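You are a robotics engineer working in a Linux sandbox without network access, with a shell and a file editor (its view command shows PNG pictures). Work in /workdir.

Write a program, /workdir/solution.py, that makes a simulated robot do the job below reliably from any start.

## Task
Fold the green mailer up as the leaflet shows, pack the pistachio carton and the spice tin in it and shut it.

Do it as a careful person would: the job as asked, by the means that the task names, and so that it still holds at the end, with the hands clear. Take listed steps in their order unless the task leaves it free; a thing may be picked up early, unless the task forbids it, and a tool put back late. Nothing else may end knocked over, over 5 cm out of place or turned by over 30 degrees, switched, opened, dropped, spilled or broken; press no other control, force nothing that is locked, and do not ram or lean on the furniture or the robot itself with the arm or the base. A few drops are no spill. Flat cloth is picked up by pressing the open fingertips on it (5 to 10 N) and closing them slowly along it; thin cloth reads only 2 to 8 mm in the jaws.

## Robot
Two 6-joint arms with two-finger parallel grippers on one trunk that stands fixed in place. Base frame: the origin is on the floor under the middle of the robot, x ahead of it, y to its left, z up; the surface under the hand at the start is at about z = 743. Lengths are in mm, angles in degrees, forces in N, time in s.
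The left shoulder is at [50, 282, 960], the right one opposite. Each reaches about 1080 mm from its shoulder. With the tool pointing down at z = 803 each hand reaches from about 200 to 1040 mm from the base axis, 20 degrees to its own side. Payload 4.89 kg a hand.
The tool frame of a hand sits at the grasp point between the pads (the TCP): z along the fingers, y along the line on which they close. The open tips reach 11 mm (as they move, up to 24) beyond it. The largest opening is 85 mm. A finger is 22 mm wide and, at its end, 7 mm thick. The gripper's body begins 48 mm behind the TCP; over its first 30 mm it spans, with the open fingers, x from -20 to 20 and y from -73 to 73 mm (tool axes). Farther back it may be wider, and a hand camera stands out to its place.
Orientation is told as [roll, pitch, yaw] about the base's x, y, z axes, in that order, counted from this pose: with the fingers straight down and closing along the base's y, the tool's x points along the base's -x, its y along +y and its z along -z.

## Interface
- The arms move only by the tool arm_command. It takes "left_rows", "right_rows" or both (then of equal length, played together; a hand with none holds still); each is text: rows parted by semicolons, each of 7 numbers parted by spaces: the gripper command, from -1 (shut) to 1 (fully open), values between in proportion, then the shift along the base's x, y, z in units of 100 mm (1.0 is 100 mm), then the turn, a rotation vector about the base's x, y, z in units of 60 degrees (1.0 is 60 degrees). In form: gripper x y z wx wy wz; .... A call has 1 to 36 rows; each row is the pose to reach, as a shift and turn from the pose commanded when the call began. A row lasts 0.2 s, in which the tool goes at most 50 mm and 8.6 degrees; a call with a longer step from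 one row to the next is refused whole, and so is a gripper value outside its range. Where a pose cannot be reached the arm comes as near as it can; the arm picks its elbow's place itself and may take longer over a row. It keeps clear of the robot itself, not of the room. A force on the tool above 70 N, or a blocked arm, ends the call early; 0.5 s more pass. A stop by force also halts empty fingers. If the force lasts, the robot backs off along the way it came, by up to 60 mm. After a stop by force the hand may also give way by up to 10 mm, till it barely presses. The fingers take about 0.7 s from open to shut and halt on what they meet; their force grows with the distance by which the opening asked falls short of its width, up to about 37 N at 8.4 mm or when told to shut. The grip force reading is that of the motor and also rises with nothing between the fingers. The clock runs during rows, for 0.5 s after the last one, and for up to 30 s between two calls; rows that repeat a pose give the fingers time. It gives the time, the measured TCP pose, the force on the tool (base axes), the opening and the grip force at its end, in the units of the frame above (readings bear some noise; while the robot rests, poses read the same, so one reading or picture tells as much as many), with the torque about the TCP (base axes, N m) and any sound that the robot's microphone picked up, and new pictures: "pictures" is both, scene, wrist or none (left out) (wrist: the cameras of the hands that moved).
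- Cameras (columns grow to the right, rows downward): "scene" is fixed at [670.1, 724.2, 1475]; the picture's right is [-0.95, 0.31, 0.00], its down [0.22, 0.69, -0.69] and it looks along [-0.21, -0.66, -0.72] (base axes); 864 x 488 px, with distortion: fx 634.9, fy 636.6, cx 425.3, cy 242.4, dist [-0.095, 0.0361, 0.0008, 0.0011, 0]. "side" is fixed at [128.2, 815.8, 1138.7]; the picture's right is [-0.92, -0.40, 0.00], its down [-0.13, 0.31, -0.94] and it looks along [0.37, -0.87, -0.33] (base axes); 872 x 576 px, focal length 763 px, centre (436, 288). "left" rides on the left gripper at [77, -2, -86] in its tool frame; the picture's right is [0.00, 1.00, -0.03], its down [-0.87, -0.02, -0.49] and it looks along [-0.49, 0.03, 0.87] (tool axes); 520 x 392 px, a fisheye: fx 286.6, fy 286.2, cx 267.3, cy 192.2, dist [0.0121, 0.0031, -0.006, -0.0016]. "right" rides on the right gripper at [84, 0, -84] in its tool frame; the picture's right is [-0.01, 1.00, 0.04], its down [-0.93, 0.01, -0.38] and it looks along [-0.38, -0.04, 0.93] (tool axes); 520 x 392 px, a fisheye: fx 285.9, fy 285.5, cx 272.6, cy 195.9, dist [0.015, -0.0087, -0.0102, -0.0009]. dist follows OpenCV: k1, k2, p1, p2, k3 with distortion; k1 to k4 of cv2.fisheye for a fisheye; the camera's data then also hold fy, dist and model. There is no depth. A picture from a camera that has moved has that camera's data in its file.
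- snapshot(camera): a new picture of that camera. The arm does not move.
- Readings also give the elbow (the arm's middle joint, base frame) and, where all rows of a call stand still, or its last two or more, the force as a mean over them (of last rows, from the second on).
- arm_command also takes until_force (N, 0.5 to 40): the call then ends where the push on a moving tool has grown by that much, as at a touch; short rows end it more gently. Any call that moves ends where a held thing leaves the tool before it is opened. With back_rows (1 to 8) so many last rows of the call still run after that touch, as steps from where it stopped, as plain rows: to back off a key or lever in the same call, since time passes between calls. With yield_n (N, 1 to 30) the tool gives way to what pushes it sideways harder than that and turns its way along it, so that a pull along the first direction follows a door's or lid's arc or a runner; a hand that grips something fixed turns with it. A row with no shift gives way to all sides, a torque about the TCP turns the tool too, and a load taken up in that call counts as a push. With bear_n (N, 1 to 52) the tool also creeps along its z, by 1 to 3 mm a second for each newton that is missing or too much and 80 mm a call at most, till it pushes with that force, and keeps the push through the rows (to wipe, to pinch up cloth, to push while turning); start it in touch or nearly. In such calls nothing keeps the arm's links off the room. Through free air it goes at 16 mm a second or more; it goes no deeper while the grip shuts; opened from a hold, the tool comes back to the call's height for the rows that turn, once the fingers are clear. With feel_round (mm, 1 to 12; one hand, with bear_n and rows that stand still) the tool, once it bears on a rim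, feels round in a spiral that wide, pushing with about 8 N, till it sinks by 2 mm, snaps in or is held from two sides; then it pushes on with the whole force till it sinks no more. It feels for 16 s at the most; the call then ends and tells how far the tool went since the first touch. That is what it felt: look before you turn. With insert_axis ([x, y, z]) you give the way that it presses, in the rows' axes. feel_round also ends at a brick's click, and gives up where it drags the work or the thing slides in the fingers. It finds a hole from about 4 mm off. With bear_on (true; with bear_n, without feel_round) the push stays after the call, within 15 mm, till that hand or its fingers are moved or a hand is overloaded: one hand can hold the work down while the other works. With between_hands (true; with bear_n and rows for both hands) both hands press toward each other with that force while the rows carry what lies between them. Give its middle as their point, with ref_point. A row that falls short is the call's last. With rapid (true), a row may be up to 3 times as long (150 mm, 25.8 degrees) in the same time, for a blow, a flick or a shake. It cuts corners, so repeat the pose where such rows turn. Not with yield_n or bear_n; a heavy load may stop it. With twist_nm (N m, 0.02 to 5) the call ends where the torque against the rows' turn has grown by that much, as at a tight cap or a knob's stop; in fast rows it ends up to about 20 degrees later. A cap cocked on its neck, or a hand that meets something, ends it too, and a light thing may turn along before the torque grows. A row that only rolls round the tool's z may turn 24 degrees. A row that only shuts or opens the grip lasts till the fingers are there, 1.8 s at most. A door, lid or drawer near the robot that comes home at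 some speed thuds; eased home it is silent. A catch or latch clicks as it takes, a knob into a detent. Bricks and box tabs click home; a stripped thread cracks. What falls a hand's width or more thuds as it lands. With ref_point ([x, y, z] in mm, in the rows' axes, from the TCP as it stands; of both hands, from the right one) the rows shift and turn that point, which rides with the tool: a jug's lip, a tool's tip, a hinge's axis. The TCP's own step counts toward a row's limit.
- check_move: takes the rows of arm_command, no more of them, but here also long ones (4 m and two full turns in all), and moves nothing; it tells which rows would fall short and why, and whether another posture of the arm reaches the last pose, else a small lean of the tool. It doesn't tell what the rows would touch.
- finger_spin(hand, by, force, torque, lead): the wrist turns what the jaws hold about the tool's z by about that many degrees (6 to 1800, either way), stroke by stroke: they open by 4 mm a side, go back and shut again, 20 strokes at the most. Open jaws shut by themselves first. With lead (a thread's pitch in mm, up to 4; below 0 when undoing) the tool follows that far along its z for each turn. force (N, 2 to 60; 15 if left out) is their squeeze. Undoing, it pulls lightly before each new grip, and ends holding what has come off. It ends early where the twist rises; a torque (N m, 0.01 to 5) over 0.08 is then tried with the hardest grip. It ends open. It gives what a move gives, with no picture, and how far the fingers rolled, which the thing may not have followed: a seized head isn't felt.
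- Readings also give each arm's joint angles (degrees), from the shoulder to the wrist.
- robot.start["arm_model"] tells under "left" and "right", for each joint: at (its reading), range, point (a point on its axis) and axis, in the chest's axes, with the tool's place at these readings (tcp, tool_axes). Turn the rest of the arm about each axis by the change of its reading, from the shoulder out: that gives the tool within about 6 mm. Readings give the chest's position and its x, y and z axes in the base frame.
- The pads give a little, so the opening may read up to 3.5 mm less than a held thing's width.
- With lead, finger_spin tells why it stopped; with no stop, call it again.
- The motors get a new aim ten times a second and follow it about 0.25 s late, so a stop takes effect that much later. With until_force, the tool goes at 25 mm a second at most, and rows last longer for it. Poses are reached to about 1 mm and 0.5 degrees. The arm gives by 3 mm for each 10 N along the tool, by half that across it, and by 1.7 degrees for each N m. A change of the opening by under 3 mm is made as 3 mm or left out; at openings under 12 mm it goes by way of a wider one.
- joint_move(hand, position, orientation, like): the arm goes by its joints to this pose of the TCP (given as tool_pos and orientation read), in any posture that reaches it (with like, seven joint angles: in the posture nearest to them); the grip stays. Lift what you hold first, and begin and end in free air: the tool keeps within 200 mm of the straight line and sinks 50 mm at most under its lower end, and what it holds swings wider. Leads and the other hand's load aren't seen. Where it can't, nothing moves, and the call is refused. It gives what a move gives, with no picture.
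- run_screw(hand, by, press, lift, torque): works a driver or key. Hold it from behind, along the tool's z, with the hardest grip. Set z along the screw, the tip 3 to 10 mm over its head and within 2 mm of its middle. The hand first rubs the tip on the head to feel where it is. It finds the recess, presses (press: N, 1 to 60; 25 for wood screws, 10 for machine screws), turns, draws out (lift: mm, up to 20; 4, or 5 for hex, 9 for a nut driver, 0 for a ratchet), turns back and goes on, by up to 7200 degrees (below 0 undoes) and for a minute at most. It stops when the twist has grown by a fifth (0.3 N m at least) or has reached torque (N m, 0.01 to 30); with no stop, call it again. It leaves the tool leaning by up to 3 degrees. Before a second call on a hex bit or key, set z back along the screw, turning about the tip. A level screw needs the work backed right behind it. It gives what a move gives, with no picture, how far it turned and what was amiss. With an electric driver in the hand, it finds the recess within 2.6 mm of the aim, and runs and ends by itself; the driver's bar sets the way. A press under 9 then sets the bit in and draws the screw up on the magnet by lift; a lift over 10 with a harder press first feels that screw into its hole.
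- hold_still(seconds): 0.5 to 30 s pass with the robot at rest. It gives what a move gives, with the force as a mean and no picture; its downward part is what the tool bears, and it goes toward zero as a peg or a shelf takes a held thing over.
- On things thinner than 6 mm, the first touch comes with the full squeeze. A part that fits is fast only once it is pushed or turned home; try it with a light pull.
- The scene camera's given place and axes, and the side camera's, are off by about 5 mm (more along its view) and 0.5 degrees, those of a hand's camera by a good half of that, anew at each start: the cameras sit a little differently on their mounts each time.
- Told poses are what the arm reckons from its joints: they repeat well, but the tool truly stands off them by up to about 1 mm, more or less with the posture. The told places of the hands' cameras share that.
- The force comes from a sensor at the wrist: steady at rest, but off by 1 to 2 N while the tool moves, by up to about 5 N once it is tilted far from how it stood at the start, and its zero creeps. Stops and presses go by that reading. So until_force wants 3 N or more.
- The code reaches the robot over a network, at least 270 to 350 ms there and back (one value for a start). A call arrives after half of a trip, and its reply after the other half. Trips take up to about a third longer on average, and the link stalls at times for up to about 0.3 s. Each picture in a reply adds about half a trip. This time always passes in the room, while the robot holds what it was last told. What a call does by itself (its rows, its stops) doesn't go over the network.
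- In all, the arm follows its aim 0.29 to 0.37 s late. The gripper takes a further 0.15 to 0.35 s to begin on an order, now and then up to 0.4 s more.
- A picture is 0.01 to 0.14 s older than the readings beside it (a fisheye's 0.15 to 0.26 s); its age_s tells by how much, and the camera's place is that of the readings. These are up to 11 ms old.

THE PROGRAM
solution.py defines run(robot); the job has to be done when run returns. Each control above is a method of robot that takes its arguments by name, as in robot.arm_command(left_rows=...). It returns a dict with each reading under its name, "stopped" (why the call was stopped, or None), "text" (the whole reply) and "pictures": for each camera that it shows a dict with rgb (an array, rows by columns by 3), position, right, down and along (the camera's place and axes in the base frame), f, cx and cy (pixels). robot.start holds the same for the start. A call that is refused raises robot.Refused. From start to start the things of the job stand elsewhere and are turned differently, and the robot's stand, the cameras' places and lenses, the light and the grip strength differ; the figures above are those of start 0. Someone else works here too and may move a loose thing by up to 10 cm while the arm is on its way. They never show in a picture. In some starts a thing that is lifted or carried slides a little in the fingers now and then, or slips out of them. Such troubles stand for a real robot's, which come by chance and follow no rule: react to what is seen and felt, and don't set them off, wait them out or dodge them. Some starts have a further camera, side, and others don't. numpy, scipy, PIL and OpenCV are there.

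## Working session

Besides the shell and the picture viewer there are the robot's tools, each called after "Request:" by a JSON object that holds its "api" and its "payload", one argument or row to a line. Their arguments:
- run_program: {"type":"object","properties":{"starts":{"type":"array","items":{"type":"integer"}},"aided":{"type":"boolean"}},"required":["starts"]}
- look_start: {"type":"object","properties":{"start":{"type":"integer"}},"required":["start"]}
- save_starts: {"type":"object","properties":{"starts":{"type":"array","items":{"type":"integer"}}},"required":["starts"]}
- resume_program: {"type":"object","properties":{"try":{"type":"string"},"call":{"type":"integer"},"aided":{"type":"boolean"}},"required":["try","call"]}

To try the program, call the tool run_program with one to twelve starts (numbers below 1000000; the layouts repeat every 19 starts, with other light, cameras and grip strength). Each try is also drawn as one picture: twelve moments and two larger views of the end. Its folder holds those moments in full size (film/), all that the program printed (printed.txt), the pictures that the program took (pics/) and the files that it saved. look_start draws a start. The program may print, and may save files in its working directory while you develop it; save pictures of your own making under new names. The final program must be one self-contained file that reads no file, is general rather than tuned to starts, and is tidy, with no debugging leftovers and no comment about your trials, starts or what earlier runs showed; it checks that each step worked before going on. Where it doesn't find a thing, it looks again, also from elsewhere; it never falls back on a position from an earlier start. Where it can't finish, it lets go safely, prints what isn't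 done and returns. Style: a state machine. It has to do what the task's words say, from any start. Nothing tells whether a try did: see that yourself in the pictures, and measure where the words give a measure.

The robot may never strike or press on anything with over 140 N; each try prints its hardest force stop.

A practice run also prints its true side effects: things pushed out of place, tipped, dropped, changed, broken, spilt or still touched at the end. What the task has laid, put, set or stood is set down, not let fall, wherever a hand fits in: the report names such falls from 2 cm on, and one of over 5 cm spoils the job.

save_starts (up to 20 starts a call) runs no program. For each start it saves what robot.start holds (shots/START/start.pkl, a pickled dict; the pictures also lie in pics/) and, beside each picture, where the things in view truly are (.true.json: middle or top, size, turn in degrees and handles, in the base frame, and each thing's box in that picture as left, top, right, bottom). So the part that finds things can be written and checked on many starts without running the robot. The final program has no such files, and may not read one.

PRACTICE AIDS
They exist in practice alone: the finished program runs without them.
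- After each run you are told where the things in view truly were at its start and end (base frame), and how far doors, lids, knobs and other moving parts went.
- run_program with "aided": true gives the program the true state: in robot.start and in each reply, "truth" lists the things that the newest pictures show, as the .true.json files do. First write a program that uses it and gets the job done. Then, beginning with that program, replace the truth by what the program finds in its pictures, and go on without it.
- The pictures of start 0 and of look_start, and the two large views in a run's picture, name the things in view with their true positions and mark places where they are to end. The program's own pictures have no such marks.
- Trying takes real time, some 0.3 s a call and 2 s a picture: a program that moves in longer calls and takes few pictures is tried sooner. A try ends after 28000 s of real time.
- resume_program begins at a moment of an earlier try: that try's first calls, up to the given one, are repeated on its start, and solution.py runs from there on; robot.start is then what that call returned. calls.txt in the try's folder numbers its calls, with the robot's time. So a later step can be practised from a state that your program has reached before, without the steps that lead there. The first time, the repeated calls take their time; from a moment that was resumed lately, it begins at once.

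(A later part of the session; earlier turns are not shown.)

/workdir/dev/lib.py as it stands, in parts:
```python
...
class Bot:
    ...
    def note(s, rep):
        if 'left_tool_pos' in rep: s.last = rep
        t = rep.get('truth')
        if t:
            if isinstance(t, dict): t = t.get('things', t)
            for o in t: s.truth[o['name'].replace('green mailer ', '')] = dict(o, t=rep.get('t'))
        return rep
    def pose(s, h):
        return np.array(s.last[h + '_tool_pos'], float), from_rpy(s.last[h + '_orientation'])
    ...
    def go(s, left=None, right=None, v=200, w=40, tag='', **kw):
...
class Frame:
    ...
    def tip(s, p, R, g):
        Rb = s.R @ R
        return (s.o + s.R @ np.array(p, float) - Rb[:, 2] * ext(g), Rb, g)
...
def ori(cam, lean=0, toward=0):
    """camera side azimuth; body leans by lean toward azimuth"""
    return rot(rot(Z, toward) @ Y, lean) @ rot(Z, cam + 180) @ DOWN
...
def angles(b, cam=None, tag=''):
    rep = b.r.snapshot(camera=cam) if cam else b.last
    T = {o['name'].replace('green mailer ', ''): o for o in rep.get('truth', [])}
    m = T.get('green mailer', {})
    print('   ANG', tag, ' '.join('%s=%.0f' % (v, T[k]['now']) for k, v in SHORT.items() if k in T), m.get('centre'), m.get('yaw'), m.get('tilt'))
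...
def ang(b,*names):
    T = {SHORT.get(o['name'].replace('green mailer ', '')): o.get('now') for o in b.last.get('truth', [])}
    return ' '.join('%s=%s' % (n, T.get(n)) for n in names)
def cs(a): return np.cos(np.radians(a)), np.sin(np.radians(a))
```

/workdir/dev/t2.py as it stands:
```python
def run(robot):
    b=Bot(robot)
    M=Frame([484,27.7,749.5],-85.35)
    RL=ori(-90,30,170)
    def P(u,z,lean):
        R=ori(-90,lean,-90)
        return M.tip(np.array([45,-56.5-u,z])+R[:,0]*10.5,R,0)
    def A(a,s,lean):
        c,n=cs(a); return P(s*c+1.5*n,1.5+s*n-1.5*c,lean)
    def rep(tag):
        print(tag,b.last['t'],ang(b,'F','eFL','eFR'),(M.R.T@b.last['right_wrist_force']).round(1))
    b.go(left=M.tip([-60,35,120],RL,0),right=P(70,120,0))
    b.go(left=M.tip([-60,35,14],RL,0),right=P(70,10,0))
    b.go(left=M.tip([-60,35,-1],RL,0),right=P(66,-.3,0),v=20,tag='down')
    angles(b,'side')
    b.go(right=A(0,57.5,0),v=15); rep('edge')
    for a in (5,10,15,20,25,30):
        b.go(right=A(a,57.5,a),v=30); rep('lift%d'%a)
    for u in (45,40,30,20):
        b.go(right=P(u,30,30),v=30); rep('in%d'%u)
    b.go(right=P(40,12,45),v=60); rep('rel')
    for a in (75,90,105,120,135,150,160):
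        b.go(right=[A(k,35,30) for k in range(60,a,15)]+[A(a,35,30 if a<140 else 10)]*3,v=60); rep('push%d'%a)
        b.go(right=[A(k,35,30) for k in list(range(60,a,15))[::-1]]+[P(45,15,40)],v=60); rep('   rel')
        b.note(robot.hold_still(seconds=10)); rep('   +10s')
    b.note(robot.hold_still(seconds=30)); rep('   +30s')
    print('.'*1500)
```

```bash
cd /workdir && d=$(ls -d runs/*|tail -1); cut -c1-160 $d/printed.txt
```

```text
   6.0 down         l p=[514.7 102.5 775. ] err=[-0.4  0.1  5.5] rerr=0.4 F=[-3.6, 0.2, 15.4] T=[0.05, -0.06, 0.05] w=0.0 gf=30.2 q=[  8  29   0 124 155  60  12
   6.0 down         r p=[354.8 -27.9 773.5] err=[-0.3  0.   0.1] rerr=0.3 F=[0.4, 0.6, 0.6] T=[-0.07, 0.07, -0.01] w=0.0 gf=27.9 q=[ 37  23   0 125 148  90  33]
   ANG  F=0 B=0 Lid=0 WL=0 eFL=0 eFR=0 eBL=0 oL=0 tL=-0 iL=-0 oR=0 tR=-0 [484.0, 28.0, 751.0] -85.0 0
edge 7.9 F=-0.0 eFL=0.0 eFR=0.0 [ 0.4 -3.6  0.2]
lift5 9.1 F=2.2 eFL=0.0 eFR=0.0 [ 0.2 -1.9 -0.9]
lift10 10.2 F=1.2 eFL=0.0 eFR=0.0 [ 0.1  0.2 -0.7]
lift15 11.3 F=1.2 eFL=0.0 eFR=0.0 [ 0.1  0.8 -0.7]
lift20 12.5 F=1.2 eFL=0.0 eFR=0.0 [-0.2  0.1 -1. ]
lift25 13.6 F=1.2 eFL=0.0 eFR=0.0 [ 0.2  0.2 -0.9]
lift30 14.8 F=1.2 eFL=0.0 eFR=0.0 [ 0.1 -0.4 -1.4]
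in45 16.0 F=1.2 eFL=0.0 eFR=0.0 [ 0.3 -0.  -1. ]
in40 17.1 F=1.2 eFL=0.0 eFR=0.0 [ 0.4 -0.1 -1.3]
in30 18.5 F=1.2 eFL=0.0 eFR=0.0 [ 0.5 -0.2 -0.9]
in20 19.9 F=1.2 eFL=0.0 eFR=0.0 [ 0.5  0.2 -0.7]
rel 21.4 F=-0.0 eFL=0.0 eFR=0.0 [ 0.3  5.4 12.2]
push75 23.5 F=-0.0 eFL=0.0 eFR=0.0 [ 0.4  0.1 -1. ]
   rel 25.3 F=-0.0 eFL=0.0 eFR=0.0 [ 0.6  0.8 -0.4]
   +10s 36.1 F=-0.0 eFL=0.0 eFR=0.0 [ 0.6  0.7 -0.3]
push90 38.4 F=-0.0 eFL=0.0 eFR=0.0 [ 0.2 -0.3 -0.5]
   rel 40.4 F=-0.0 eFL=0.0 eFR=0.0 [ 0.4  0.3 -0.6]
   +10s 51.2 F=-0.0 eFL=0.0 eFR=0.0 [ 0.3  0.4 -0.7]
push105 53.8 F=-0.0 eFL=0.0 eFR=0.0 [ 0.5 -0.4 -0.6]
   rel 55.9 F=-0.0 eFL=0.0 eFR=0.0 [ 0.3  0.7 -0.5]
   +10s 66.7 F=-0.0 eFL=0.0 eFR=0.0 [ 0.3  1.1 -0.7]
push120 69.5 F=-0.0 eFL=0.0 eFR=0.0 [ 0.5 -0.4 -0.8]
   rel 71.8 F=-0.0 eFL=0.0 eFR=0.0 [ 0.4  0.5 -0.2]
   +10s 82.6 F=-0.0 eFL=0.0 eFR=0.0 [ 0.4  0.8 -0.5]
push135 85.6 F=-0.0 eFL=0.0 eFR=0.0 [ 0.3 -0.6 -0.5]
   rel 88.1 F=-0.0 eFL=0.0 eFR=0.0 [ 0.7  0.1 -0.1]
   +10s 98.9 F=-0.0 eFL=0.0 eFR=0.0 [ 0.9 -0.1 -0.8]
push150 102.5 F=-0.0 eFL=0.0 eFR=0.0 [-0.5 -0.5 -0.3]
   rel 105.7 F=-0.0 eFL=0.0 eFR=0.0 [-0.  -0.1 -0.8]
   +10s 116.5 F=-0.0 eFL=0.0 eFR=0.0 [-0.1  0.3 -0.9]
push160 120.2 F=-0.0 eFL=0.0 eFR=0.0 [-0.3 -0.5  0.1]
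   rel 123.5 F=-0.0 eFL=0.0 eFR=0.0 [ 0.3 -0.  -0.5]
   +10s 134.3 F=-0.0 eFL=0.0 eFR=0.0 [ 0.5  0.2 -0.4]
   +30s 165.1 F=-0.0 eFL=0.0 eFR=0.0 [ 0.5 -0.  -0.5]
................................................................................................................................................................
```

```bash
cd /workdir && cat >> dev/lib.py <<'EOF'
_log = open('log.txt', 'w')
import builtins
def print(*a):
    builtins.print(*a, file=_log, flush=True)
np.set_printoptions(suppress=True, linewidth=200)
EOF
python3 - <<'EOF'
s=open('dev/t2.py').read()
s=s.replace("RL=ori(-90,30,170)","RL=ori(-90,35,90)").replace("[-60,35,120],RL,0","[20,40,120],RL,85").replace("[-60,35,14],RL,0","[20,40,18],RL,85").replace("[-60,35,-1],RL,0","[20,40,2],RL,85")
s=s.replace("[45,-56.5","[30,-56.5").replace("A(0,57.5,0)","A(0,57,0)").replace("A(a,57.5,a)","A(a,57,max(0,a-10)*1.5)").replace("    print('.'*1500)\n","")
open('dev/t2.py','w').write(s)
EOF
cat dev/lib.py dev/t2.py > solution.py
cat > last <<'EOF'
#!/bin/bash
ls -d /workdir/runs/* | sort -t/ -k4 -n | tail -${1:-1}
EOF
chmod +x last
```

```text
(no output)
```

Request:
{"api": "run_program", "payload": {
  "starts": [1],
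  "aided": true
}}

```text
start 1: the program ran to its end; ended at 166 s after 38 calls; force stops 0; side effects: mailer is still touched; picture: runs/007_start1/film.png
truly, at the start (base frame, mm): green mailer middle [484.0, 28.0, 751.0], turned -85.0 degrees; pistachio carton middle [472.0, 373.0, 759.0], turned 35.0 degrees; green mailer inside top [488.0, 28.0, 753.0], turned -85.0 degrees; spice tin middle [543.0, -266.0, 758.0], turned -43.0 degrees; green mailer right inner wall middle [499.0, -163.0, 751.0], turned to 0.0 degrees (shut 90.0, open 0.0); green mailer right wall top middle [496.0, -130.0, 751.0], turned to 0.0 degrees (shut 90.0, open 0.0); green mailer right outer wall middle [494.0, -96.0, 751.0], turned to -0.0 degrees (shut 90.0, open 0.0); green mailer right back ear middle [578.0, -80.0, 751.0], turned to 0.0 degrees (shut 90.0, open 0.0); green mailer left lid wing middle [648.0, 145.0, 751.0], turned to 0.0 degrees (shut 90.0, open 0.0); mailer leaflet middle [883.0, 101.0, 882.0], turned -78.0 degrees; green mailer right front ear middle [408.0, -94.0, 751.0], turned to -0.0 degrees (shut 90.0, open 0.0); green mailer left back ear middle [560.0, 149.0, 751.0], turned to 0.0 degrees (shut 90.0, open 0.0); green mailer right lid wing middle [665.0, -63.0, 751.0], turned to 0.0 degrees (shut 90.0, open 0.0); green mailer left inner wall middle [469.0, 218.0, 751.0], turned to 0.0 degrees (shut 90.0, open 0.0); green mailer back wall middle [571.0, 35.0, 751.0], turned to -0.0 degrees (shut 90.0, open 0.0); green mailer left wall top middle [471.0, 185.0, 751.0], turned to 0.0 degrees (shut 90.0, open 0.0)
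truly, at the end (base frame, mm): green mailer middle [487.0, 27.0, 751.0], turned -85.0 degrees; pistachio carton middle [472.0, 373.0, 759.0], turned 35.0 degrees; green mailer inside top [491.0, 28.0, 753.0], turned -85.0 degrees; spice tin middle [543.0, -266.0, 758.0], turned -43.0 degrees; green mailer back wall middle [573.0, 34.0, 751.0], turned to -0.0 degrees (shut 90.0, open 0.0); green mailer front wall middle [400.0, 20.0, 751.0], turned to -0.0 degrees (shut 90.0, open 0.0); green mailer right front ear middle [411.0, -94.0, 751.0], turned to 0.0 degrees (shut 90.0, open 0.0); green mailer right back ear middle [581.0, -80.0, 751.0], turned to 0.0 degrees (shut 90.0, open 0.0); green mailer right outer wall middle [497.0, -96.0, 751.0], turned to 0.3 degrees (shut 90.0, open 0.0); green mailer lid middle [658.0, 41.0, 751.0], turned to 0.1 degrees (shut 90.0, open 0.0); green mailer left back ear middle [562.0, 149.0, 751.0], turned to 0.0 degrees (shut 90.0, open 0.0); green mailer right wall top middle [500.0, -130.0, 752.0], turned to -0.0 degrees (shut 90.0, open 0.0); green mailer left outer wall middle [476.0, 151.0, 751.0], turned to 0.3 degrees (shut 90.0, open 0.0); green mailer left front ear middle [392.0, 135.0, 751.0], turned to 0.0 degrees (shut 90.0, open 0.0); green mailer right lid wing middle [668.0, -63.0, 751.0], turned to 0.0 degrees (shut 90.0, open 0.0); green mailer left lid wing middle [651.0, 146.0, 751.0], turned to 0.0 degrees (shut 90.0, open 0.0)
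truly, parts that move: green mailer right inner wall turns from 90 (shut) to 0 (open) degrees: 0 at the start, 0 to 0 on the way, -0 at the end; green mailer right wall top turns from 90 (shut) to 0 (open) degrees: 0 at the start, 0 to 0 on the way, -0 at the end; green mailer right outer wall turns from 90 (shut) to 0 (open) degrees: -0 at the start, -0 to 0.4 on the way, 0.3 at the end; green mailer right back ear turns from 90 (shut) to 0 (open) degrees: 0 at the start, 0 to 0 on the way, 0 at the end; green mailer left lid wing turns from 90 (shut) to 0 (open) degrees: 0 at the start, 0 to 0 on the way, 0 at the end; green mailer right front ear turns from 90 (shut) to 0 (open) degrees: -0 at the start, -0 to -0 on the way, 0 at the end; green mailer left back ear turns from 90 (shut) to 0 (open) degrees: 0 at the start, 0 to 0 on the way, 0 at the end; green mailer right lid wing turns from 90 (shut) to 0 (open) degrees: 0 at the start, 0 to 0 on the way, 0 at the end
```

```bash
cd /workdir && d=$(./last); ls $d; cut -c1-160 $(find $d -name log.txt)
```

```text
calls.txt
film
film.png
log.txt
pics
printed.txt
solution.py
   6.1 down         l p=[531.5  12.  767.4] err=[-0.4  0.5  6.7] rerr=0.1 F=[-7.1, 0.9, 19.5] T=[0.09, -0.41, -0.09] w=85.7 gf=0.9 q=[22 47  0 78 94 75 23]
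   6.1 down         r p=[354.  -12.8 773.7] err=[0.1 0.2 0.3] rerr=0.2 F=[0.1, 0.6, 0.4] T=[-0.08, 0.04, -0.01] w=0.0 gf=27.9 q=[ 39  24   0 124 148  90  34]
   ANG  F=-0 B=0 Lid=-0 WL=0 WR=0 eFL=-0 eFR=-0 eBL=0 eBR=0 oL=0 oR=0 tR=0 [484.0, 28.0, 751.0] -85.0 0
edge 8.3 F=-0.0 eFL=0.0 eFR=0.0 [ 0.  -7.1  0.7]
lift5 9.5 F=3.0 eFL=0.0 eFR=0.0 [ 0.6 -4.7 -1.5]
lift10 10.7 F=3.9 eFL=0.0 eFR=0.0 [ 0.1 -7.1 -1.1]
lift15 11.8 F=4.9 eFL=0.0 eFR=0.0 [-0.9 -5.9 -1.5]
lift20 13.2 F=0.2 eFL=-0.0 eFR=-0.0 [-0.  -0.1 -0.5]
lift25 14.4 F=0.2 eFL=-0.0 eFR=-0.0 [ 0.2  0.2 -1. ]
lift30 15.6 F=0.2 eFL=-0.0 eFR=-0.0 [ 0.8  0.4 -0.8]
in45 16.8 F=0.2 eFL=-0.0 eFR=-0.0 [ 0.1 -0.4 -1.2]
in40 17.9 F=0.2 eFL=-0.0 eFR=-0.0 [ 0.  -0.7 -0.6]
in30 19.3 F=0.2 eFL=-0.0 eFR=-0.0 [ 0.4  0.1 -0.9]
in20 20.7 F=0.2 eFL=-0.0 eFR=-0.0 [ 0.1 -0.2 -1. ]
rel 22.2 F=-0.0 eFL=0.0 eFR=0.0 [ 1.6  6.2 14.9]
push75 24.4 F=-0.0 eFL=0.0 eFR=0.0 [ 0.3 -0.3 -1.2]
   rel 26.2 F=-0.0 eFL=0.0 eFR=0.0 [ 0.5  0.3 -0.7]
   +10s 37.0 F=-0.0 eFL=0.0 eFR=0.0 [ 0.9  0.6 -0.4]
push90 39.4 F=-0.0 eFL=0.0 eFR=0.0 [ 0.5 -0.1 -1.3]
   rel 41.3 F=-0.0 eFL=0.0 eFR=0.0 [ 0.4  0.7 -0.4]
   +10s 52.2 F=-0.0 eFL=0.0 eFR=0.0 [-0.1  0.5 -0.4]
push105 54.7 F=-0.0 eFL=0.0 eFR=0.0 [ 0.4 -0.2 -0.6]
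   rel 56.9 F=-0.0 eFL=0.0 eFR=0.0 [ 0.2  0.1 -0.9]
   +10s 67.8 F=-0.0 eFL=0.0 eFR=0.0 [ 0.3  0.1 -0.8]
push120 70.6 F=-0.0 eFL=0.0 eFR=0.0 [ 0.1 -0.5 -0.6]
   rel 72.9 F=-0.0 eFL=0.0 eFR=0.0 [ 0.3  0.6 -0.8]
   +10s 83.7 F=-0.0 eFL=0.0 eFR=0.0 [ 0.3  0.6 -0.4]
push135 86.7 F=-0.0 eFL=0.0 eFR=0.0 [ 0.3 -0.4 -0.5]
   rel 89.2 F=-0.0 eFL=0.0 eFR=0.0 [ 0.3  0.7 -0.3]
   +10s 100.0 F=-0.0 eFL=0.0 eFR=0.0 [ 0.1  0.2 -0.5]
push150 103.6 F=-0.0 eFL=0.0 eFR=0.0 [-0.2 -0.6 -0.2]
   rel 106.8 F=-0.0 eFL=0.0 eFR=0.0 [ 0.2 -0.  -0.5]
   +10s 117.6 F=-0.0 eFL=0.0 eFR=0.0 [ 0.3  0.3 -0.4]
push160 121.3 F=-0.0 eFL=0.0 eFR=0.0 [-0.4 -0.8  0. ]
   rel 124.7 F=-0.0 eFL=0.0 eFR=0.0 [ 0.3  0.5 -0.1]
   +10s 135.5 F=-0.0 eFL=0.0 eFR=0.0 [ 0.4  0.3 -0.3]
   +30s 166.3 F=-0.0 eFL=0.0 eFR=0.0 [0.1 0.6 0. ]
```

```bash
cd /workdir && cat >> dev/lib.py <<'EOF'
def mpose(b):
    m = [o for o in b.last.get('truth', []) if o['name'] == 'green mailer']
    return (m[0]['centre'], m[0]['yaw'], m[0]['tilt'], m[0]['foot_top_z'][1]) if m else None
EOF
python3 - <<'EOF'
s=open('dev/t2.py').read()
s=s.replace("[20,40,120]","[20,0,120]").replace("[20,40,18]","[20,0,18]").replace("    b.go(left=M.tip([20,40,2],RL,85),right=P(66,-.3,0),v=20,tag='down')","    b.go(left=[M.tip([20,0,9],RL,85),M.tip([20,-2,2],RL,85)],right=P(66,-.3,0),v=20,tag='down')")
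s=s.replace(".round(1))\n    b.go(left",".round(1),mpose(b))\n    b.go(left")
s=s.replace("    for u in (45,","    if float(ang(b,'F')[2:])<10: return\n    for u in (45,")
open('dev/t2.py','w').write(s)
EOF
cat dev/lib.py dev/t2.py > solution.py
```

```text
(no output)
```

Request:
{"api": "run_program", "payload": {
  "starts": [1],
  "aided": true
}}

```text
start 1: the program ran to its end; ended at 16 s after 11 calls; force stops 0; side effects: mailer is still touched; picture: runs/008_start1/film.png
truly, at the start (base frame, mm): green mailer middle [484.0, 28.0, 751.0], turned -85.0 degrees; pistachio carton middle [472.0, 373.0, 759.0], turned 35.0 degrees; green mailer inside top [488.0, 28.0, 753.0], turned -85.0 degrees; spice tin middle [543.0, -266.0, 758.0], turned -43.0 degrees; green mailer right inner wall middle [499.0, -163.0, 751.0], turned to 0.0 degrees (shut 90.0, open 0.0); green mailer right wall top middle [496.0, -130.0, 751.0], turned to 0.0 degrees (shut 90.0, open 0.0); green mailer right outer wall middle [494.0, -96.0, 751.0], turned to -0.0 degrees (shut 90.0, open 0.0); green mailer right back ear middle [578.0, -80.0, 751.0], turned to 0.0 degrees (shut 90.0, open 0.0); green mailer left lid wing middle [648.0, 145.0, 751.0], turned to 0.0 degrees (shut 90.0, open 0.0); mailer leaflet middle [883.0, 101.0, 882.0], turned -78.0 degrees; green mailer right front ear middle [408.0, -94.0, 751.0], turned to -0.0 degrees (shut 90.0, open 0.0); green mailer left back ear middle [560.0, 149.0, 751.0], turned to 0.0 degrees (shut 90.0, open 0.0); green mailer right lid wing middle [665.0, -63.0, 751.0], turned to 0.0 degrees (shut 90.0, open 0.0); green mailer left inner wall middle [469.0, 218.0, 751.0], turned to 0.0 degrees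 (shut 90.0, open 0.0); green mailer back wall middle [571.0, 35.0, 751.0], turned to -0.0 degrees (shut 90.0, open 0.0); green mailer left wall top middle [471.0, 185.0, 751.0], turned to 0.0 degrees (shut 90.0, open 0.0)
truly, at the end (base frame, mm): green mailer middle [485.0, 27.0, 751.0], turned -85.0 degrees; pistachio carton middle [472.0, 373.0, 759.0], turned 35.0 degrees; green mailer inside top [489.0, 28.0, 753.0], turned -85.0 degrees; spice tin middle [543.0, -266.0, 758.0], turned -43.0 degrees; green mailer front wall middle [399.0, 20.0, 751.0], turned to 0.4 degrees (shut 90.0, open 0.0); green mailer back wall middle [572.0, 35.0, 751.0], turned to 0.0 degrees (shut 90.0, open 0.0); green mailer right front ear middle [410.0, -94.0, 751.0], turned to 0.0 degrees (shut 90.0, open 0.0); green mailer right outer wall middle [496.0, -96.0, 751.0], turned to 0.0 degrees (shut 90.0, open 0.0); green mailer right back ear middle [580.0, -80.0, 751.0], turned to 0.0 degrees (shut 90.0, open 0.0); green mailer right wall top middle [499.0, -130.0, 751.0], turned to -0.0 degrees (shut 90.0, open 0.0); green mailer left outer wall middle [475.0, 151.0, 751.0], turned to 0.0 degrees (shut 90.0, open 0.0); green mailer left front ear middle [390.0, 135.0, 751.0], turned to 0.0 degrees (shut 90.0, open 0.0); green mailer left back ear middle [561.0, 149.0, 751.0], turned to 0.0 degrees (shut 90.0, open 0.0); green mailer lid middle [657.0, 42.0, 751.0], turned to -0.0 degrees (shut 90.0, open 0.0); green mailer right inner wall middle [501.0, -163.0, 751.0], turned to -0.0 degrees (shut 90.0, open 0.0); green mailer left wall top middle [472.0, 185.0, 751.0], turned to 0.0 degrees (shut 90.0, open 0.0)
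truly, parts that move: green mailer right inner wall turns from 90 (shut) to 0 (open) degrees: 0 at the start, 0 to 0 on the way, -0 at the end; green mailer right wall top turns from 90 (shut) to 0 (open) degrees: 0 at the start, 0 to 0 on the way, -0 at the end; green mailer right outer wall turns from 90 (shut) to 0 (open) degrees: -0 at the start, -0 to -0 on the way, 0 at the end; green mailer right back ear turns from 90 (shut) to 0 (open) degrees: 0 at the start, 0 to 0 on the way, 0 at the end; green mailer left lid wing turns from 90 (shut) to 0 (open) degrees: 0 at the start, 0 to 0 on the way, 0 at the end; green mailer right front ear turns from 90 (shut) to 0 (open) degrees: -0 at the start, -0 to -0 on the way, 0 at the end; green mailer left back ear turns from 90 (shut) to 0 (open) degrees: 0 at the start, 0 to 0 on the way, 0 at the end; green mailer right lid wing turns from 90 (shut) to 0 (open) degrees: 0 at the start, 0 to 0 on the way, 0 at the end
```

```bash
cd /workdir && d=$(./last); cut -c1-160 $d/log.txt
```

```text
   6.8 down         l p=[491.6   8.2 767.4] err=[1.6 0.1 6.7] rerr=0.3 F=[-2.4, 2.2, 19.4] T=[0.07, -0.52, -0.07] w=85.7 gf=0.9 q=[24 44  0 86 98 74 24]
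   6.8 down         r p=[354.1 -13.5 773.6] err=[ 0.2 -0.5  0.2] rerr=0.1 F=[-0.1, 0.8, 0.7] T=[-0.08, 0.0, -0.01] w=0.0 gf=28.3 q=[ 39  24   0 123 148  90  34]
   ANG  F=0 B=0 Lid=0 eFL=0 eFR=0 eBL=0 eBR=0 oL=0 tL=-0 oR=0 tR=-0 iR=-0 [484.0, 28.0, 751.0] -85.0 0
edge 8.9 F=-0.0 eFL=0.0 eFR=0.0 [ 0.5 -9.9  2.7] ([485.0, 28.0, 751.0], -85.0, 0, 753.0)
lift5 10.1 F=3.7 eFL=0.0 eFR=0.0 [-1.  -7.5 -1.2] ([485.0, 28.0, 751.0], -85.0, 0, 753.0)
lift10 11.2 F=7.6 eFL=0.0 eFR=0.0 [-0.7 -7.6 -1.8] ([485.0, 28.0, 751.0], -85.0, 0, 753.0)
lift15 12.4 F=0.4 eFL=0.0 eFR=0.0 [-0.3  0.3 -0.5] ([485.0, 27.0, 751.0], -85.0, 0, 753.0)
lift20 13.5 F=0.4 eFL=0.0 eFR=0.0 [ 0.   0.3 -0.3] ([485.0, 27.0, 751.0], -85.0, 0, 753.0)
lift25 14.7 F=0.4 eFL=0.0 eFR=0.0 [ 0.3 -0.2 -1.1] ([485.0, 27.0, 751.0], -85.0, 0, 753.0)
lift30 15.9 F=0.4 eFL=0.0 eFR=0.0 [ 0.3 -0.1 -0.8] ([485.0, 27.0, 751.0], -85.0, 0, 753.0)
```

```bash
cd /workdir && cat > dev/t2.py <<'EOF'
def run(robot):
    b=Bot(robot)
    M=Frame([484,27.7,749.5],-85.35)
    RL=ori(-90,35,90)
    def P(u,z,lean):
        R=ori(-90,lean,-90)
        return M.tip(np.array([30,-56.5-u,z])+R[:,0]*10.5,R,0)
    def A(a,s,lean):
        c,n=cs(a); return P(s*c+1.5*n,1.5+s*n-1.5*c,lean)
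    def rep(tag):
        print(tag,b.last['t'],ang(b,'F'),(M.R.T@b.last['right_wrist_force']).round(1),mpose(b))
        return float(ang(b,'F')[2:])
    b.go(left=M.tip([20,0,120],RL,85),right=P(70,120,0))
    b.go(left=M.tip([20,0,18],RL,85),right=P(70,10,0))
    b.go(left=[M.tip([20,0,9],RL,85),M.tip([20,-2,2],RL,85)],right=P(66,-.3,0),v=20,tag='down')
    angles(b,'side')
    for s,top,step in ((58.5,15,5),(58,25,5),(58,40,10),(57,40,10)):
        b.go(right=A(0,s,0),v=15); rep('edge')
        b.go(right=[A(a,s,0) for a in range(step,top+1,step)],v=200); rep('lift%d'%top)
        b.note(robot.hold_still(seconds=1)); rep('   +1s')
        b.go(right=[A(top,s+10,0),P(72,10,0),P(66,-.3,0)],v=60); f=rep('  rel')
        if f>12: break
    else: return
    b.go(right=[P(66,8,20),P(45,8,20),P(35,10,20)],v=40); rep('under')
    for a in (60,75,90,105,120,135,150):
        b.go(right=[A(k,35,30) for k in range(45,a,15)]+[A(a,35,30 if a<140 else 10)]*3,v=60); rep('push%d'%a)
        b.go(right=[A(k,35,30) for k in list(range(45,a,15))[::-1]]+[P(50,15,40)],v=60); rep('   rel')
        b.note(robot.hold_still(seconds=10)); rep('   +10s')
    b.note(robot.hold_still(seconds=30)); rep('   +30s')
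EOF
cat dev/lib.py dev/t2.py > solution.py
```

```text
(no output)
```

Request:
{"api": "run_program", "payload": {
  "starts": [1],
  "aided": true
}}

```text
start 1: the program ran to its end; ended at 36 s after 20 calls; force stops 0; side effects: mailer is still touched; picture: runs/009_start1/film.png
truly, at the start (base frame, mm): green mailer middle [484.0, 28.0, 751.0], turned -85.0 degrees; pistachio carton middle [472.0, 373.0, 759.0], turned 35.0 degrees; green mailer inside top [488.0, 28.0, 753.0], turned -85.0 degrees; spice tin middle [543.0, -266.0, 758.0], turned -43.0 degrees; green mailer right inner wall middle [499.0, -163.0, 751.0], turned to 0.0 degrees (shut 90.0, open 0.0); green mailer right wall top middle [496.0, -130.0, 751.0], turned to 0.0 degrees (shut 90.0, open 0.0); green mailer right outer wall middle [494.0, -96.0, 751.0], turned to -0.0 degrees (shut 90.0, open 0.0); green mailer right back ear middle [578.0, -80.0, 751.0], turned to 0.0 degrees (shut 90.0, open 0.0); green mailer left lid wing middle [648.0, 145.0, 751.0], turned to 0.0 degrees (shut 90.0, open 0.0); mailer leaflet middle [883.0, 101.0, 882.0], turned -78.0 degrees; green mailer right front ear middle [408.0, -94.0, 751.0], turned to -0.0 degrees (shut 90.0, open 0.0); green mailer left back ear middle [560.0, 149.0, 751.0], turned to 0.0 degrees (shut 90.0, open 0.0); green mailer right lid wing middle [665.0, -63.0, 751.0], turned to 0.0 degrees (shut 90.0, open 0.0); green mailer left inner wall middle [469.0, 218.0, 751.0], turned to 0.0 degrees (shut 90.0, open 0.0); green mailer back wall middle [571.0, 35.0, 751.0], turned to -0.0 degrees (shut 90.0, open 0.0); green mailer left wall top middle [471.0, 185.0, 751.0], turned to 0.0 degrees (shut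 90.0, open 0.0)
truly, at the end (base frame, mm): green mailer middle [485.0, 27.0, 751.0], turned -85.0 degrees; pistachio carton middle [472.0, 373.0, 759.0], turned 35.0 degrees; green mailer inside top [489.0, 28.0, 753.0], turned -85.0 degrees; spice tin middle [543.0, -266.0, 758.0], turned -43.0 degrees; green mailer front wall middle [399.0, 20.0, 751.0], turned to 0.4 degrees (shut 90.0, open 0.0); green mailer back wall middle [572.0, 35.0, 751.0], turned to 0.0 degrees (shut 90.0, open 0.0); green mailer right front ear middle [409.0, -94.0, 751.0], turned to 0.0 degrees (shut 90.0, open 0.0); green mailer right outer wall middle [495.0, -96.0, 751.0], turned to 0.0 degrees (shut 90.0, open 0.0); green mailer right back ear middle [580.0, -80.0, 751.0], turned to 0.0 degrees (shut 90.0, open 0.0); green mailer right wall top middle [498.0, -130.0, 751.0], turned to -0.0 degrees (shut 90.0, open 0.0); green mailer left outer wall middle [475.0, 151.0, 751.0], turned to 0.0 degrees (shut 90.0, open 0.0); green mailer left front ear middle [390.0, 135.0, 751.0], turned to 0.0 degrees (shut 90.0, open 0.0); green mailer left back ear middle [561.0, 149.0, 751.0], turned to 0.0 degrees (shut 90.0, open 0.0); green mailer lid middle [657.0, 42.0, 751.0], turned to -0.0 degrees (shut 90.0, open 0.0); green mailer right inner wall middle [501.0, -163.0, 751.0], turned to -0.0 degrees (shut 90.0, open 0.0); green mailer left wall top middle [472.0, 185.0, 751.0], turned to -0.0 degrees (shut 90.0, open 0.0)
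truly, parts that move: green mailer right inner wall turns from 90 (shut) to 0 (open) degrees: 0 at the start, 0 to 0 on the way, -0 at the end; green mailer right wall top turns from 90 (shut) to 0 (open) degrees: 0 at the start, 0 to 0 on the way, -0 at the end; green mailer right outer wall turns from 90 (shut) to 0 (open) degrees: -0 at the start, -0 to -0 on the way, 0 at the end; green mailer right back ear turns from 90 (shut) to 0 (open) degrees: 0 at the start, 0 to 0 on the way, 0 at the end; green mailer left lid wing turns from 90 (shut) to 0 (open) degrees: 0 at the start, 0 to 0 on the way, 0 at the end; green mailer right front ear turns from 90 (shut) to 0 (open) degrees: -0 at the start, -0 to -0 on the way, 0 at the end; green mailer left back ear turns from 90 (shut) to 0 (open) degrees: 0 at the start, 0 to 0 on the way, 0 at the end; green mailer right lid wing turns from 90 (shut) to 0 (open) degrees: 0 at the start, 0 to 0 on the way, 0 at the end
```

```bash
cd /workdir && d=$(./last); cut -c1-160 $d/log.txt
```

```text
   6.7 down         l p=[491.4   8.3 767.5] err=[1.4 0.2 6.8] rerr=0.1 F=[-4.3, 0.2, 19.9] T=[0.12, -0.54, -0.1] w=85.7 gf=0.7 q=[24 44  0 85 98 74 24]
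   6.7 down         r p=[353.8 -13.2 773.7] err=[-0.1 -0.2  0.3] rerr=0.0 F=[-0.2, 0.1, 0.5] T=[-0.01, -0.01, 0.0] w=0.0 gf=28.3 q=[ 39  24   0 124 148  90  34]
   ANG  F=0 B=0 Lid=-0 eFL=0 eFR=0 eBL=0 eBR=0 oL=0 tL=-0 oR=0 tR=-0 iR=-0 [484.0, 28.0, 751.0] -85.0 0
edge 8.7 F=-0.0 [ 0.1 -8.   2.4] ([484.0, 28.0, 751.0], -85.0, 0, 753.0)
lift15 10.3 F=0.8 [-0.5  0.1 -0.9] ([484.0, 28.0, 751.0], -85.0, 0, 753.0)
   +1s 12.2 F=0.8 [-0.4  0.3 -0.4] ([484.0, 28.0, 751.0], -85.0, 0, 753.0)
  rel 13.8 F=0.8 [-0.3 -0.1  0.4] ([484.0, 28.0, 751.0], -85.0, 0, 753.0)
edge 15.3 F=0.6 [ 0.1 -7.8  1.3] ([484.0, 28.0, 751.0], -85.0, 0, 753.0)
lift25 17.2 F=0.0 [-0.1 -0.3 -0.8] ([485.0, 28.0, 751.0], -85.0, 0, 753.0)
   +1s 19.0 F=0.0 [-0.2 -0.1 -0.6] ([485.0, 28.0, 751.0], -85.0, 0, 753.0)
  rel 20.8 F=0.0 [ 0.4 -1.2  3.7] ([485.0, 28.0, 751.0], -85.0, 0, 753.0)
edge 22.3 F=-0.0 [-0.5 -6.6  1.2] ([485.0, 28.0, 751.0], -85.0, 0, 753.0)
lift40 24.0 F=0.5 [-0.2 -0.3 -0.3] ([485.0, 28.0, 751.0], -85.0, 0, 753.0)
   +1s 25.8 F=0.5 [-0.5 -0.2 -0.5] ([485.0, 28.0, 751.0], -85.0, 0, 753.0)
  rel 28.0 F=0.5 [-0.5 -0.1  0.5] ([485.0, 28.0, 751.0], -85.0, 0, 753.0)
edge 29.7 F=0.3 [ -0.2 -10.    2.5] ([485.0, 28.0, 751.0], -85.0, 0, 753.0)
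lift40 31.5 F=0.4 [-0.7 -0.3 -0.1] ([485.0, 27.0, 751.0], -85.0, 0, 753.0)
   +1s 33.3 F=0.4 [-0.7 -0.1  0. ] ([485.0, 27.0, 751.0], -85.0, 0, 753.0)
  rel 35.5 F=0.4 [-0.4  0.2  0.8] ([485.0, 27.0, 751.0], -85.0, 0, 753.0)
```

```bash
cd /workdir && cat > dev/t2.py <<'EOF'
def run(robot):
    b=Bot(robot)
    M=Frame([484,27.7,749.5],-85.35)
    RL=ori(180,35,180)
    cfg={}
    def P(u,z,lean):
        R=ori(0,lean,-90); g=cfg['g']
        yin=R[:,1]*np.sign(R[1,1])
        off=yin*g/2 if g else -yin*6
        return M.tip(np.array([30,-56.5-u,z])+off,R,g)
    def A(a,s,lean):
        c,n=cs(a); return P(s*c+1.5*n,1.5+s*n-1.5*c-.7,lean)
    def rep(tag):
        print(tag,b.last['t'],ang(b,'F'),(M.R.T@b.last['right_wrist_force']).round(1),(M.R.T@(b.pose('right')[0]-b.cmd['right'][0])).round(1),b.last['right_grip_width'],mpose(b))
        return float(ang(b,'F')[2:])
    RL=ori(90,45,90)
    RL=ori(-90,50,90)
    cfg['g']=0
    b.go(left=M.tip([20,20,120],RL,85),right=P(70,120,0))
    b.go(left=M.tip([20,20,20],RL,85),right=P(70,10,0))
    b.go(left=[M.tip([20,20,11],RL,85),M.tip([20,18,4],RL,85)],v=20,tag='down')
    angles(b,'side')
    for g,lean,s in ((0,0,58.5),(0,15,58.5),(50,5,58.5),(50,5,57.5)):
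        cfg['g']=g; print('---',g,lean,s)
        b.go(right=[P(70,25,lean)]*5)
        b.go(right=P(66,-.7,lean),v=40); rep('down')
        b.go(right=A(0,s,lean),v=15); rep('edge')
        for a in (5,10,15,20,30,40):
            b.go(right=A(a,s,lean),v=200); f=rep('lift%d'%a)
            if f<a/4: break
        b.go(right=[A(a,s+10,lean),P(72,30,lean)],v=60); f=rep('  rel')
EOF
cat dev/lib.py dev/t2.py > solution.py
```

```text
(no output)
```

Request:
{"api": "run_program", "payload": {
  "starts": [1],
  "aided": true
}}

```text
start 1: the program ran to its end; ended at 48 s after 31 calls; force stops 0; side effects: mailer is still touched; picture: runs/010_start1/film.png
truly, at the start (base frame, mm): green mailer middle [484.0, 28.0, 751.0], turned -85.0 degrees; pistachio carton middle [472.0, 373.0, 759.0], turned 35.0 degrees; green mailer inside top [488.0, 28.0, 753.0], turned -85.0 degrees; spice tin middle [543.0, -266.0, 758.0], turned -43.0 degrees; green mailer right inner wall middle [499.0, -163.0, 751.0], turned to 0.0 degrees (shut 90.0, open 0.0); green mailer right wall top middle [496.0, -130.0, 751.0], turned to 0.0 degrees (shut 90.0, open 0.0); green mailer right outer wall middle [494.0, -96.0, 751.0], turned to -0.0 degrees (shut 90.0, open 0.0); green mailer right back ear middle [578.0, -80.0, 751.0], turned to 0.0 degrees (shut 90.0, open 0.0); green mailer left lid wing middle [648.0, 145.0, 751.0], turned to 0.0 degrees (shut 90.0, open 0.0); mailer leaflet middle [883.0, 101.0, 882.0], turned -78.0 degrees; green mailer right front ear middle [408.0, -94.0, 751.0], turned to -0.0 degrees (shut 90.0, open 0.0); green mailer left back ear middle [560.0, 149.0, 751.0], turned to 0.0 degrees (shut 90.0, open 0.0); green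 mailer right lid wing middle [665.0, -63.0, 751.0], turned to 0.0 degrees (shut 90.0, open 0.0); green mailer left inner wall middle [469.0, 218.0, 751.0], turned to 0.0 degrees (shut 90.0, open 0.0); green mailer back wall middle [571.0, 35.0, 751.0], turned to -0.0 degrees (shut 90.0, open 0.0); green mailer left wall top middle [471.0, 185.0, 751.0], turned to 0.0 degrees (shut 90.0, open 0.0)
truly, at the end (base frame, mm): green mailer middle [484.0, 27.0, 751.0], turned -85.0 degrees; pistachio carton middle [472.0, 373.0, 759.0], turned 35.0 degrees; green mailer inside top [488.0, 28.0, 753.0], turned -85.0 degrees; spice tin middle [543.0, -266.0, 758.0], turned -43.0 degrees; green mailer front wall middle [398.0, 20.0, 751.0], turned to -0.0 degrees (shut 90.0, open 0.0); green mailer back wall middle [571.0, 34.0, 751.0], turned to 0.0 degrees (shut 90.0, open 0.0); green mailer right front ear middle [408.0, -94.0, 751.0], turned to 0.0 degrees (shut 90.0, open 0.0); green mailer right outer wall middle [494.0, -96.0, 751.0], turned to 0.0 degrees (shut 90.0, open 0.0); green mailer right back ear middle [579.0, -80.0, 751.0], turned to 0.0 degrees (shut 90.0, open 0.0); green mailer right wall top middle [497.0, -130.0, 751.0], turned to -0.0 degrees (shut 90.0, open 0.0); green mailer lid middle [656.0, 41.0, 751.0], turned to 0.0 degrees (shut 90.0, open 0.0); green mailer left back ear middle [560.0, 149.0, 751.0], turned to 0.0 degrees (shut 90.0, open 0.0); green mailer left outer wall middle [474.0, 151.0, 751.0], turned to 0.0 degrees (shut 90.0, open 0.0); green mailer left front ear middle [389.0, 135.0, 751.0], turned to -0.0 degrees (shut 90.0, open 0.0); green mailer right lid wing middle [665.0, -63.0, 751.0], turned to -0.0 degrees (shut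 90.0, open 0.0); green mailer right inner wall middle [500.0, -163.0, 751.0], turned to -0.0 degrees (shut 90.0, open 0.0)
truly, parts that move: green mailer right inner wall turns from 90 (shut) to 0 (open) degrees: 0 at the start, 0 to 0 on the way, -0 at the end; green mailer right wall top turns from 90 (shut) to 0 (open) degrees: 0 at the start, 0 to 0 on the way, -0 at the end; green mailer right outer wall turns from 90 (shut) to 0 (open) degrees: -0 at the start, -0 to -0 on the way, 0 at the end; green mailer right back ear turns from 90 (shut) to 0 (open) degrees: 0 at the start, 0 to 0 on the way, 0 at the end; green mailer left lid wing turns from 90 (shut) to 0 (open) degrees: 0 at the start, 0 to 0 on the way, 0 at the end; green mailer right front ear turns from 90 (shut) to 0 (open) degrees: -0 at the start, -0 to -0 on the way, 0 at the end; green mailer left back ear turns from 90 (shut) to 0 (open) degrees: 0 at the start, 0 to 0 on the way, 0 at the end; green mailer right lid wing turns from 90 (shut) to 0 (open) degrees: 0 at the start, 0 to 0 on the way, -0 at the end
```

```bash
cd /workdir && d=$(./last); cut -c1-160 $d/log.txt
```

```text
   6.8 down         l p=[513.7   9.9 767.7] err=[ 1.6 -0.   7. ] rerr=0.1 F=[-3.0, 0.8, 21.6] T=[0.1, -0.55, -0.14] w=85.7 gf=0.7 q=[22 54  0 70 76 70 17]
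   ANG  F=-0 B=0 Lid=-0 WR=0 eFL=-0 eFR=0 eBL=0 eBR=0 oL=0 oR=0 tR=0 iR=0 [484.0, 28.0, 751.0] -85.0 0
--- 0 0 58.5
down 10.9 F=-0.0 [-0.6 -0.3  2.6] [ 0.5 -0.4  0.6] 0.0 ([484.0, 28.0, 751.0], -85.0, 0, 753.0)
edge 12.5 F=0.0 [-1.  -6.3  4.7] [-0.3 -2.   0.7] 0.0 ([484.0, 28.0, 751.0], -85.0, 0, 753.0)
lift5 13.7 F=2.9 [-0.1 -4.7 -0.8] [-0.3 -2.  -1.3] 0.0 ([484.0, 28.0, 751.0], -85.0, 0, 753.0)
lift10 14.8 F=7.3 [-2.7 -5.4 -1.9] [ 0.1 -1.9 -1.6] 0.0 ([484.0, 28.0, 751.0], -85.0, 0, 753.0)
lift15 16.0 F=0.0 [-0.3 -0.2 -0.2] [-0.3  0.1 -0.5] 0.0 ([484.0, 28.0, 751.0], -85.0, 0, 753.0)
  rel 17.6 F=0.0 [-0.4  0.2 -0.3] [-0.1  0.2  0.3] 0.0 ([484.0, 28.0, 751.0], -85.0, 0, 753.0)
--- 0 15 58.5
down 21.6 F=0.0 [ 0.7 -3.6  8.2] [ 0.2 -0.4  3.3] 0.0 ([484.0, 28.0, 751.0], -85.0, 0, 753.0)
edge 23.1 F=0.0 [ 0.2 -5.4  8.3] [ 0.1 -1.4  3.2] 0.0 ([484.0, 28.0, 751.0], -85.0, 0, 753.0)
lift5 24.2 F=-0.0 [-0.  -0.3 -1. ] [ 0.2  0.7 -0. ] 0.0 ([484.0, 28.0, 751.0], -85.0, 0, 753.0)
  rel 26.0 F=-0.0 [ 0.3  0.3 -0.5] [-0.6  0.3  0.3] 0.0 ([484.0, 28.0, 751.0], -85.0, 0, 753.0)
--- 50 5 58.5
down 29.9 F=-0.0 [-0.4 -0.5  3.1] [ 0.2 -0.   0.8] 50.4 ([484.0, 28.0, 751.0], -85.0, 0, 753.0)
edge 31.5 F=-0.0 [-1.5 -5.   4. ] [-0.1 -1.7  0.6] 50.7 ([484.0, 28.0, 751.0], -85.0, 0, 753.0)
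lift5 32.6 F=2.9 [-0.8 -5.6 -0.9] [-0.1 -1.4 -1.2] 50.7 ([484.0, 28.0, 751.0], -85.0, 0, 753.0)
lift10 33.8 F=7.5 [-0.7 -5.  -1.9] [-0.1 -1.5 -1.5] 50.7 ([484.0, 28.0, 751.0], -85.0, 0, 753.0)
lift15 35.0 F=-0.0 [-0.4 -0.2 -0.2] [ 0.8  0.1 -0.4] 50.0 ([484.0, 28.0, 751.0], -85.0, 0, 753.0)
  rel 36.5 F=-0.0 [ 0.   0.2 -0.6] [ 0.  -0.  -0.4] 50.0 ([484.0, 28.0, 751.0], -85.0, 0, 753.0)
--- 50 5 57.5
down 40.3 F=-0.0 [1.3 0.7 3.6] [0.4 0.  1. ] 50.0 ([484.0, 28.0, 751.0], -85.0, 0, 753.0)
edge 41.8 F=-0.0 [-0.4 -7.5  4.1] [-0.2 -2.2  0.4] 51.1 ([484.0, 28.0, 751.0], -85.0, 0, 753.0)
lift5 43.0 F=2.9 [-2.4 -6.4 -1. ] [-0.  -2.  -1.3] 50.7 ([484.0, 27.0, 751.0], -85.0, 0, 753.0)
lift10 44.2 F=7.8 [ 0.  -6.9 -1.1] [ 0.1 -2.  -1.1] 50.7 ([484.0, 27.0, 751.0], -85.0, 0, 753.0)
lift15 45.4 F=11.8 [-1.5 -7.3 -2.4] [ 0.2 -2.1 -1.6] 51.1 ([484.0, 27.0, 751.0], -85.0, 0, 753.0)
lift20 46.5 F=-0.0 [-0.3 -0.4 -0.3] [ 0.5  0.1 -0.3] 50.0 ([484.0, 27.0, 751.0], -85.0, 0, 753.0)
  rel 47.9 F=-0.0 [-0.4  0.1 -0.1] [ 0.2 -0.2 -0.1] 50.0 ([484.0, 27.0, 751.0], -85.0, 0, 753.0)
```

```bash
cd /workdir && python3 - <<'EOF'
s=open('dev/t2.py').read()
s=s.replace("[20,20,120]","[20,5,120]").replace("[20,20,20]","[20,5,20]").replace("[20,20,11]","[20,5,11]").replace("[20,18,4]","[20,1.5,0]")
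s=s.replace("((0,0,58.5),(0,15,58.5),(50,5,58.5),(50,5,57.5))","((0,0,55.5),(50,5,55.5),(50,5,54))")
s=s.replace("        b.go(right=[A(a,s+10,lean),P(72,30,lean)],v=60); f=rep('  rel')\n","""        b.go(right=[A(k,s+(a-k)/5,lean) for k in range(a,5,-5)]+[P(72,8,lean)],v=60); f=rep('  rel')
        if f>8: break
    else: return
    cfg['g']=0
    b.go(right=[P(100,30,0),P(70,2,0),P(50,2,0),P(48,8,15)],v=40); rep('under')
    for a in (45,60,75,90,105,120,135,150):
        b.go(right=[A(k,45,30) for k in range(30,a,15)]+[A(a,45,30 if a<140 else 10)]*3,v=60); rep('push%d'%a)
        b.go(right=[A(k,45,30) for k in list(range(30,a,15))[::-1]]+[P(60,8,30)],v=60); rep('   rel')
        b.note(robot.hold_still(seconds=10)); rep('   +10s')
    b.note(robot.hold_still(seconds=30)); rep('   +30s')
""")
s=s.replace("b.last['right_grip_width'],mpose(b))","b.last['right_grip_width'],mpose(b)[0],mpose(b)[2])")
open('dev/t2.py','w').write(s)
EOF
cat dev/lib.py dev/t2.py > solution.py
```

```text
(no output)
```

Request:
{"api": "run_program", "payload": {
  "starts": [1],
  "aided": true
}}

```text
start 1: the program ran to its end; ended at 187 s after 40 calls; force stops 0; side effects: mailer is still touched; picture: runs/011_start1/film.png
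truly, at the start (base frame, mm): green mailer middle [484.0, 28.0, 751.0], turned -85.0 degrees; pistachio carton middle [472.0, 373.0, 759.0], turned 35.0 degrees; green mailer inside top [488.0, 28.0, 753.0], turned -85.0 degrees; spice tin middle [543.0, -266.0, 758.0], turned -43.0 degrees; green mailer right inner wall middle [499.0, -163.0, 751.0], turned to 0.0 degrees (shut 90.0, open 0.0); green mailer right wall top middle [496.0, -130.0, 751.0], turned to 0.0 degrees (shut 90.0, open 0.0); green mailer right outer wall middle [494.0, -96.0, 751.0], turned to -0.0 degrees (shut 90.0, open 0.0); green mailer right back ear middle [578.0, -80.0, 751.0], turned to 0.0 degrees (shut 90.0, open 0.0); green mailer left lid wing middle [648.0, 145.0, 751.0], turned to 0.0 degrees (shut 90.0, open 0.0); mailer leaflet middle [883.0, 101.0, 882.0], turned -78.0 degrees; green mailer right front ear middle [408.0, -94.0, 751.0], turned to -0.0 degrees (shut 90.0, open 0.0); green mailer left back ear middle [560.0, 149.0, 751.0], turned to 0.0 degrees (shut 90.0, open 0.0); green mailer right lid wing middle [665.0, -63.0, 751.0], turned to 0.0 degrees (shut 90.0, open 0.0); green mailer left inner wall middle [469.0, 218.0, 751.0], turned to 0.0 degrees (shut 90.0, open 0.0); green mailer back wall middle [571.0, 35.0, 751.0], turned to -0.0 degrees (shut 90.0, open 0.0); green mailer left wall top middle [471.0, 185.0, 751.0], turned to 0.0 degrees (shut 90.0, open 0.0)
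truly, at the end (base frame, mm): green mailer middle [491.0, 28.0, 751.0], turned -85.0 degrees; pistachio carton middle [472.0, 373.0, 759.0], turned 35.0 degrees; green mailer inside top [495.0, 28.0, 753.0], turned -85.0 degrees; spice tin middle [543.0, -266.0, 758.0], turned -43.0 degrees; green mailer front wall middle [426.0, 22.0, 780.0], turned to 73.8 degrees (shut 90.0, open 0.0); green mailer back wall middle [578.0, 35.0, 751.0], turned to 0.0 degrees (shut 90.0, open 0.0); green mailer right outer wall middle [501.0, -96.0, 751.0], turned to 0.0 degrees (shut 90.0, open 0.0); green mailer right front ear middle [436.0, -92.0, 779.0], turned to -1.1 degrees (shut 90.0, open 0.0); green mailer right back ear middle [586.0, -79.0, 751.0], turned to 0.1 degrees (shut 90.0, open 0.0); green mailer right wall top middle [504.0, -130.0, 751.0], turned to 0.0 degrees (shut 90.0, open 0.0); green mailer left outer wall middle [480.0, 151.0, 751.0], turned to 0.1 degrees (shut 90.0, open 0.0); green mailer left front ear middle [416.0, 137.0, 779.0], turned to -1.1 degrees (shut 90.0, open 0.0); green mailer left back ear middle [567.0, 150.0, 751.0], turned to 0.1 degrees (shut 90.0, open 0.0); green mailer lid middle [663.0, 42.0, 751.0], turned to -0.0 degrees (shut 90.0, open 0.0); green mailer right inner wall middle [507.0, -163.0, 751.0], turned to 0.0 degrees (shut 90.0, open 0.0); green mailer left wall top middle [478.0, 185.0, 751.0], turned to -0.0 degrees (shut 90.0, open 0.0)
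truly, parts that move: green mailer right inner wall turns from 90 (shut) to 0 (open) degrees: 0 at the start, 0 to 0 on the way, 0 at the end; green mailer right wall top turns from 90 (shut) to 0 (open) degrees: 0 at the start, 0 to 0 on the way, 0 at the end; green mailer right outer wall turns from 90 (shut) to 0 (open) degrees: -0 at the start, -0 to 0.2 on the way, 0 at the end; green mailer right back ear turns from 90 (shut) to 0 (open) degrees: 0 at the start, 0 to 0.1 on the way, 0.1 at the end; green mailer left lid wing turns from 90 (shut) to 0 (open) degrees: 0 at the start, 0 to 0 on the way, 0 at the end; green mailer right front ear turns from 90 (shut) to 0 (open) degrees: -0 at the start, -6.9 to -0 on the way, -1.1 at the end; green mailer left back ear turns from 90 (shut) to 0 (open) degrees: 0 at the start, 0 to 0.1 on the way, 0.1 at the end; green mailer right lid wing turns from 90 (shut) to 0 (open) degrees: 0 at the start, 0 to 0 on the way, 0 at the end
```

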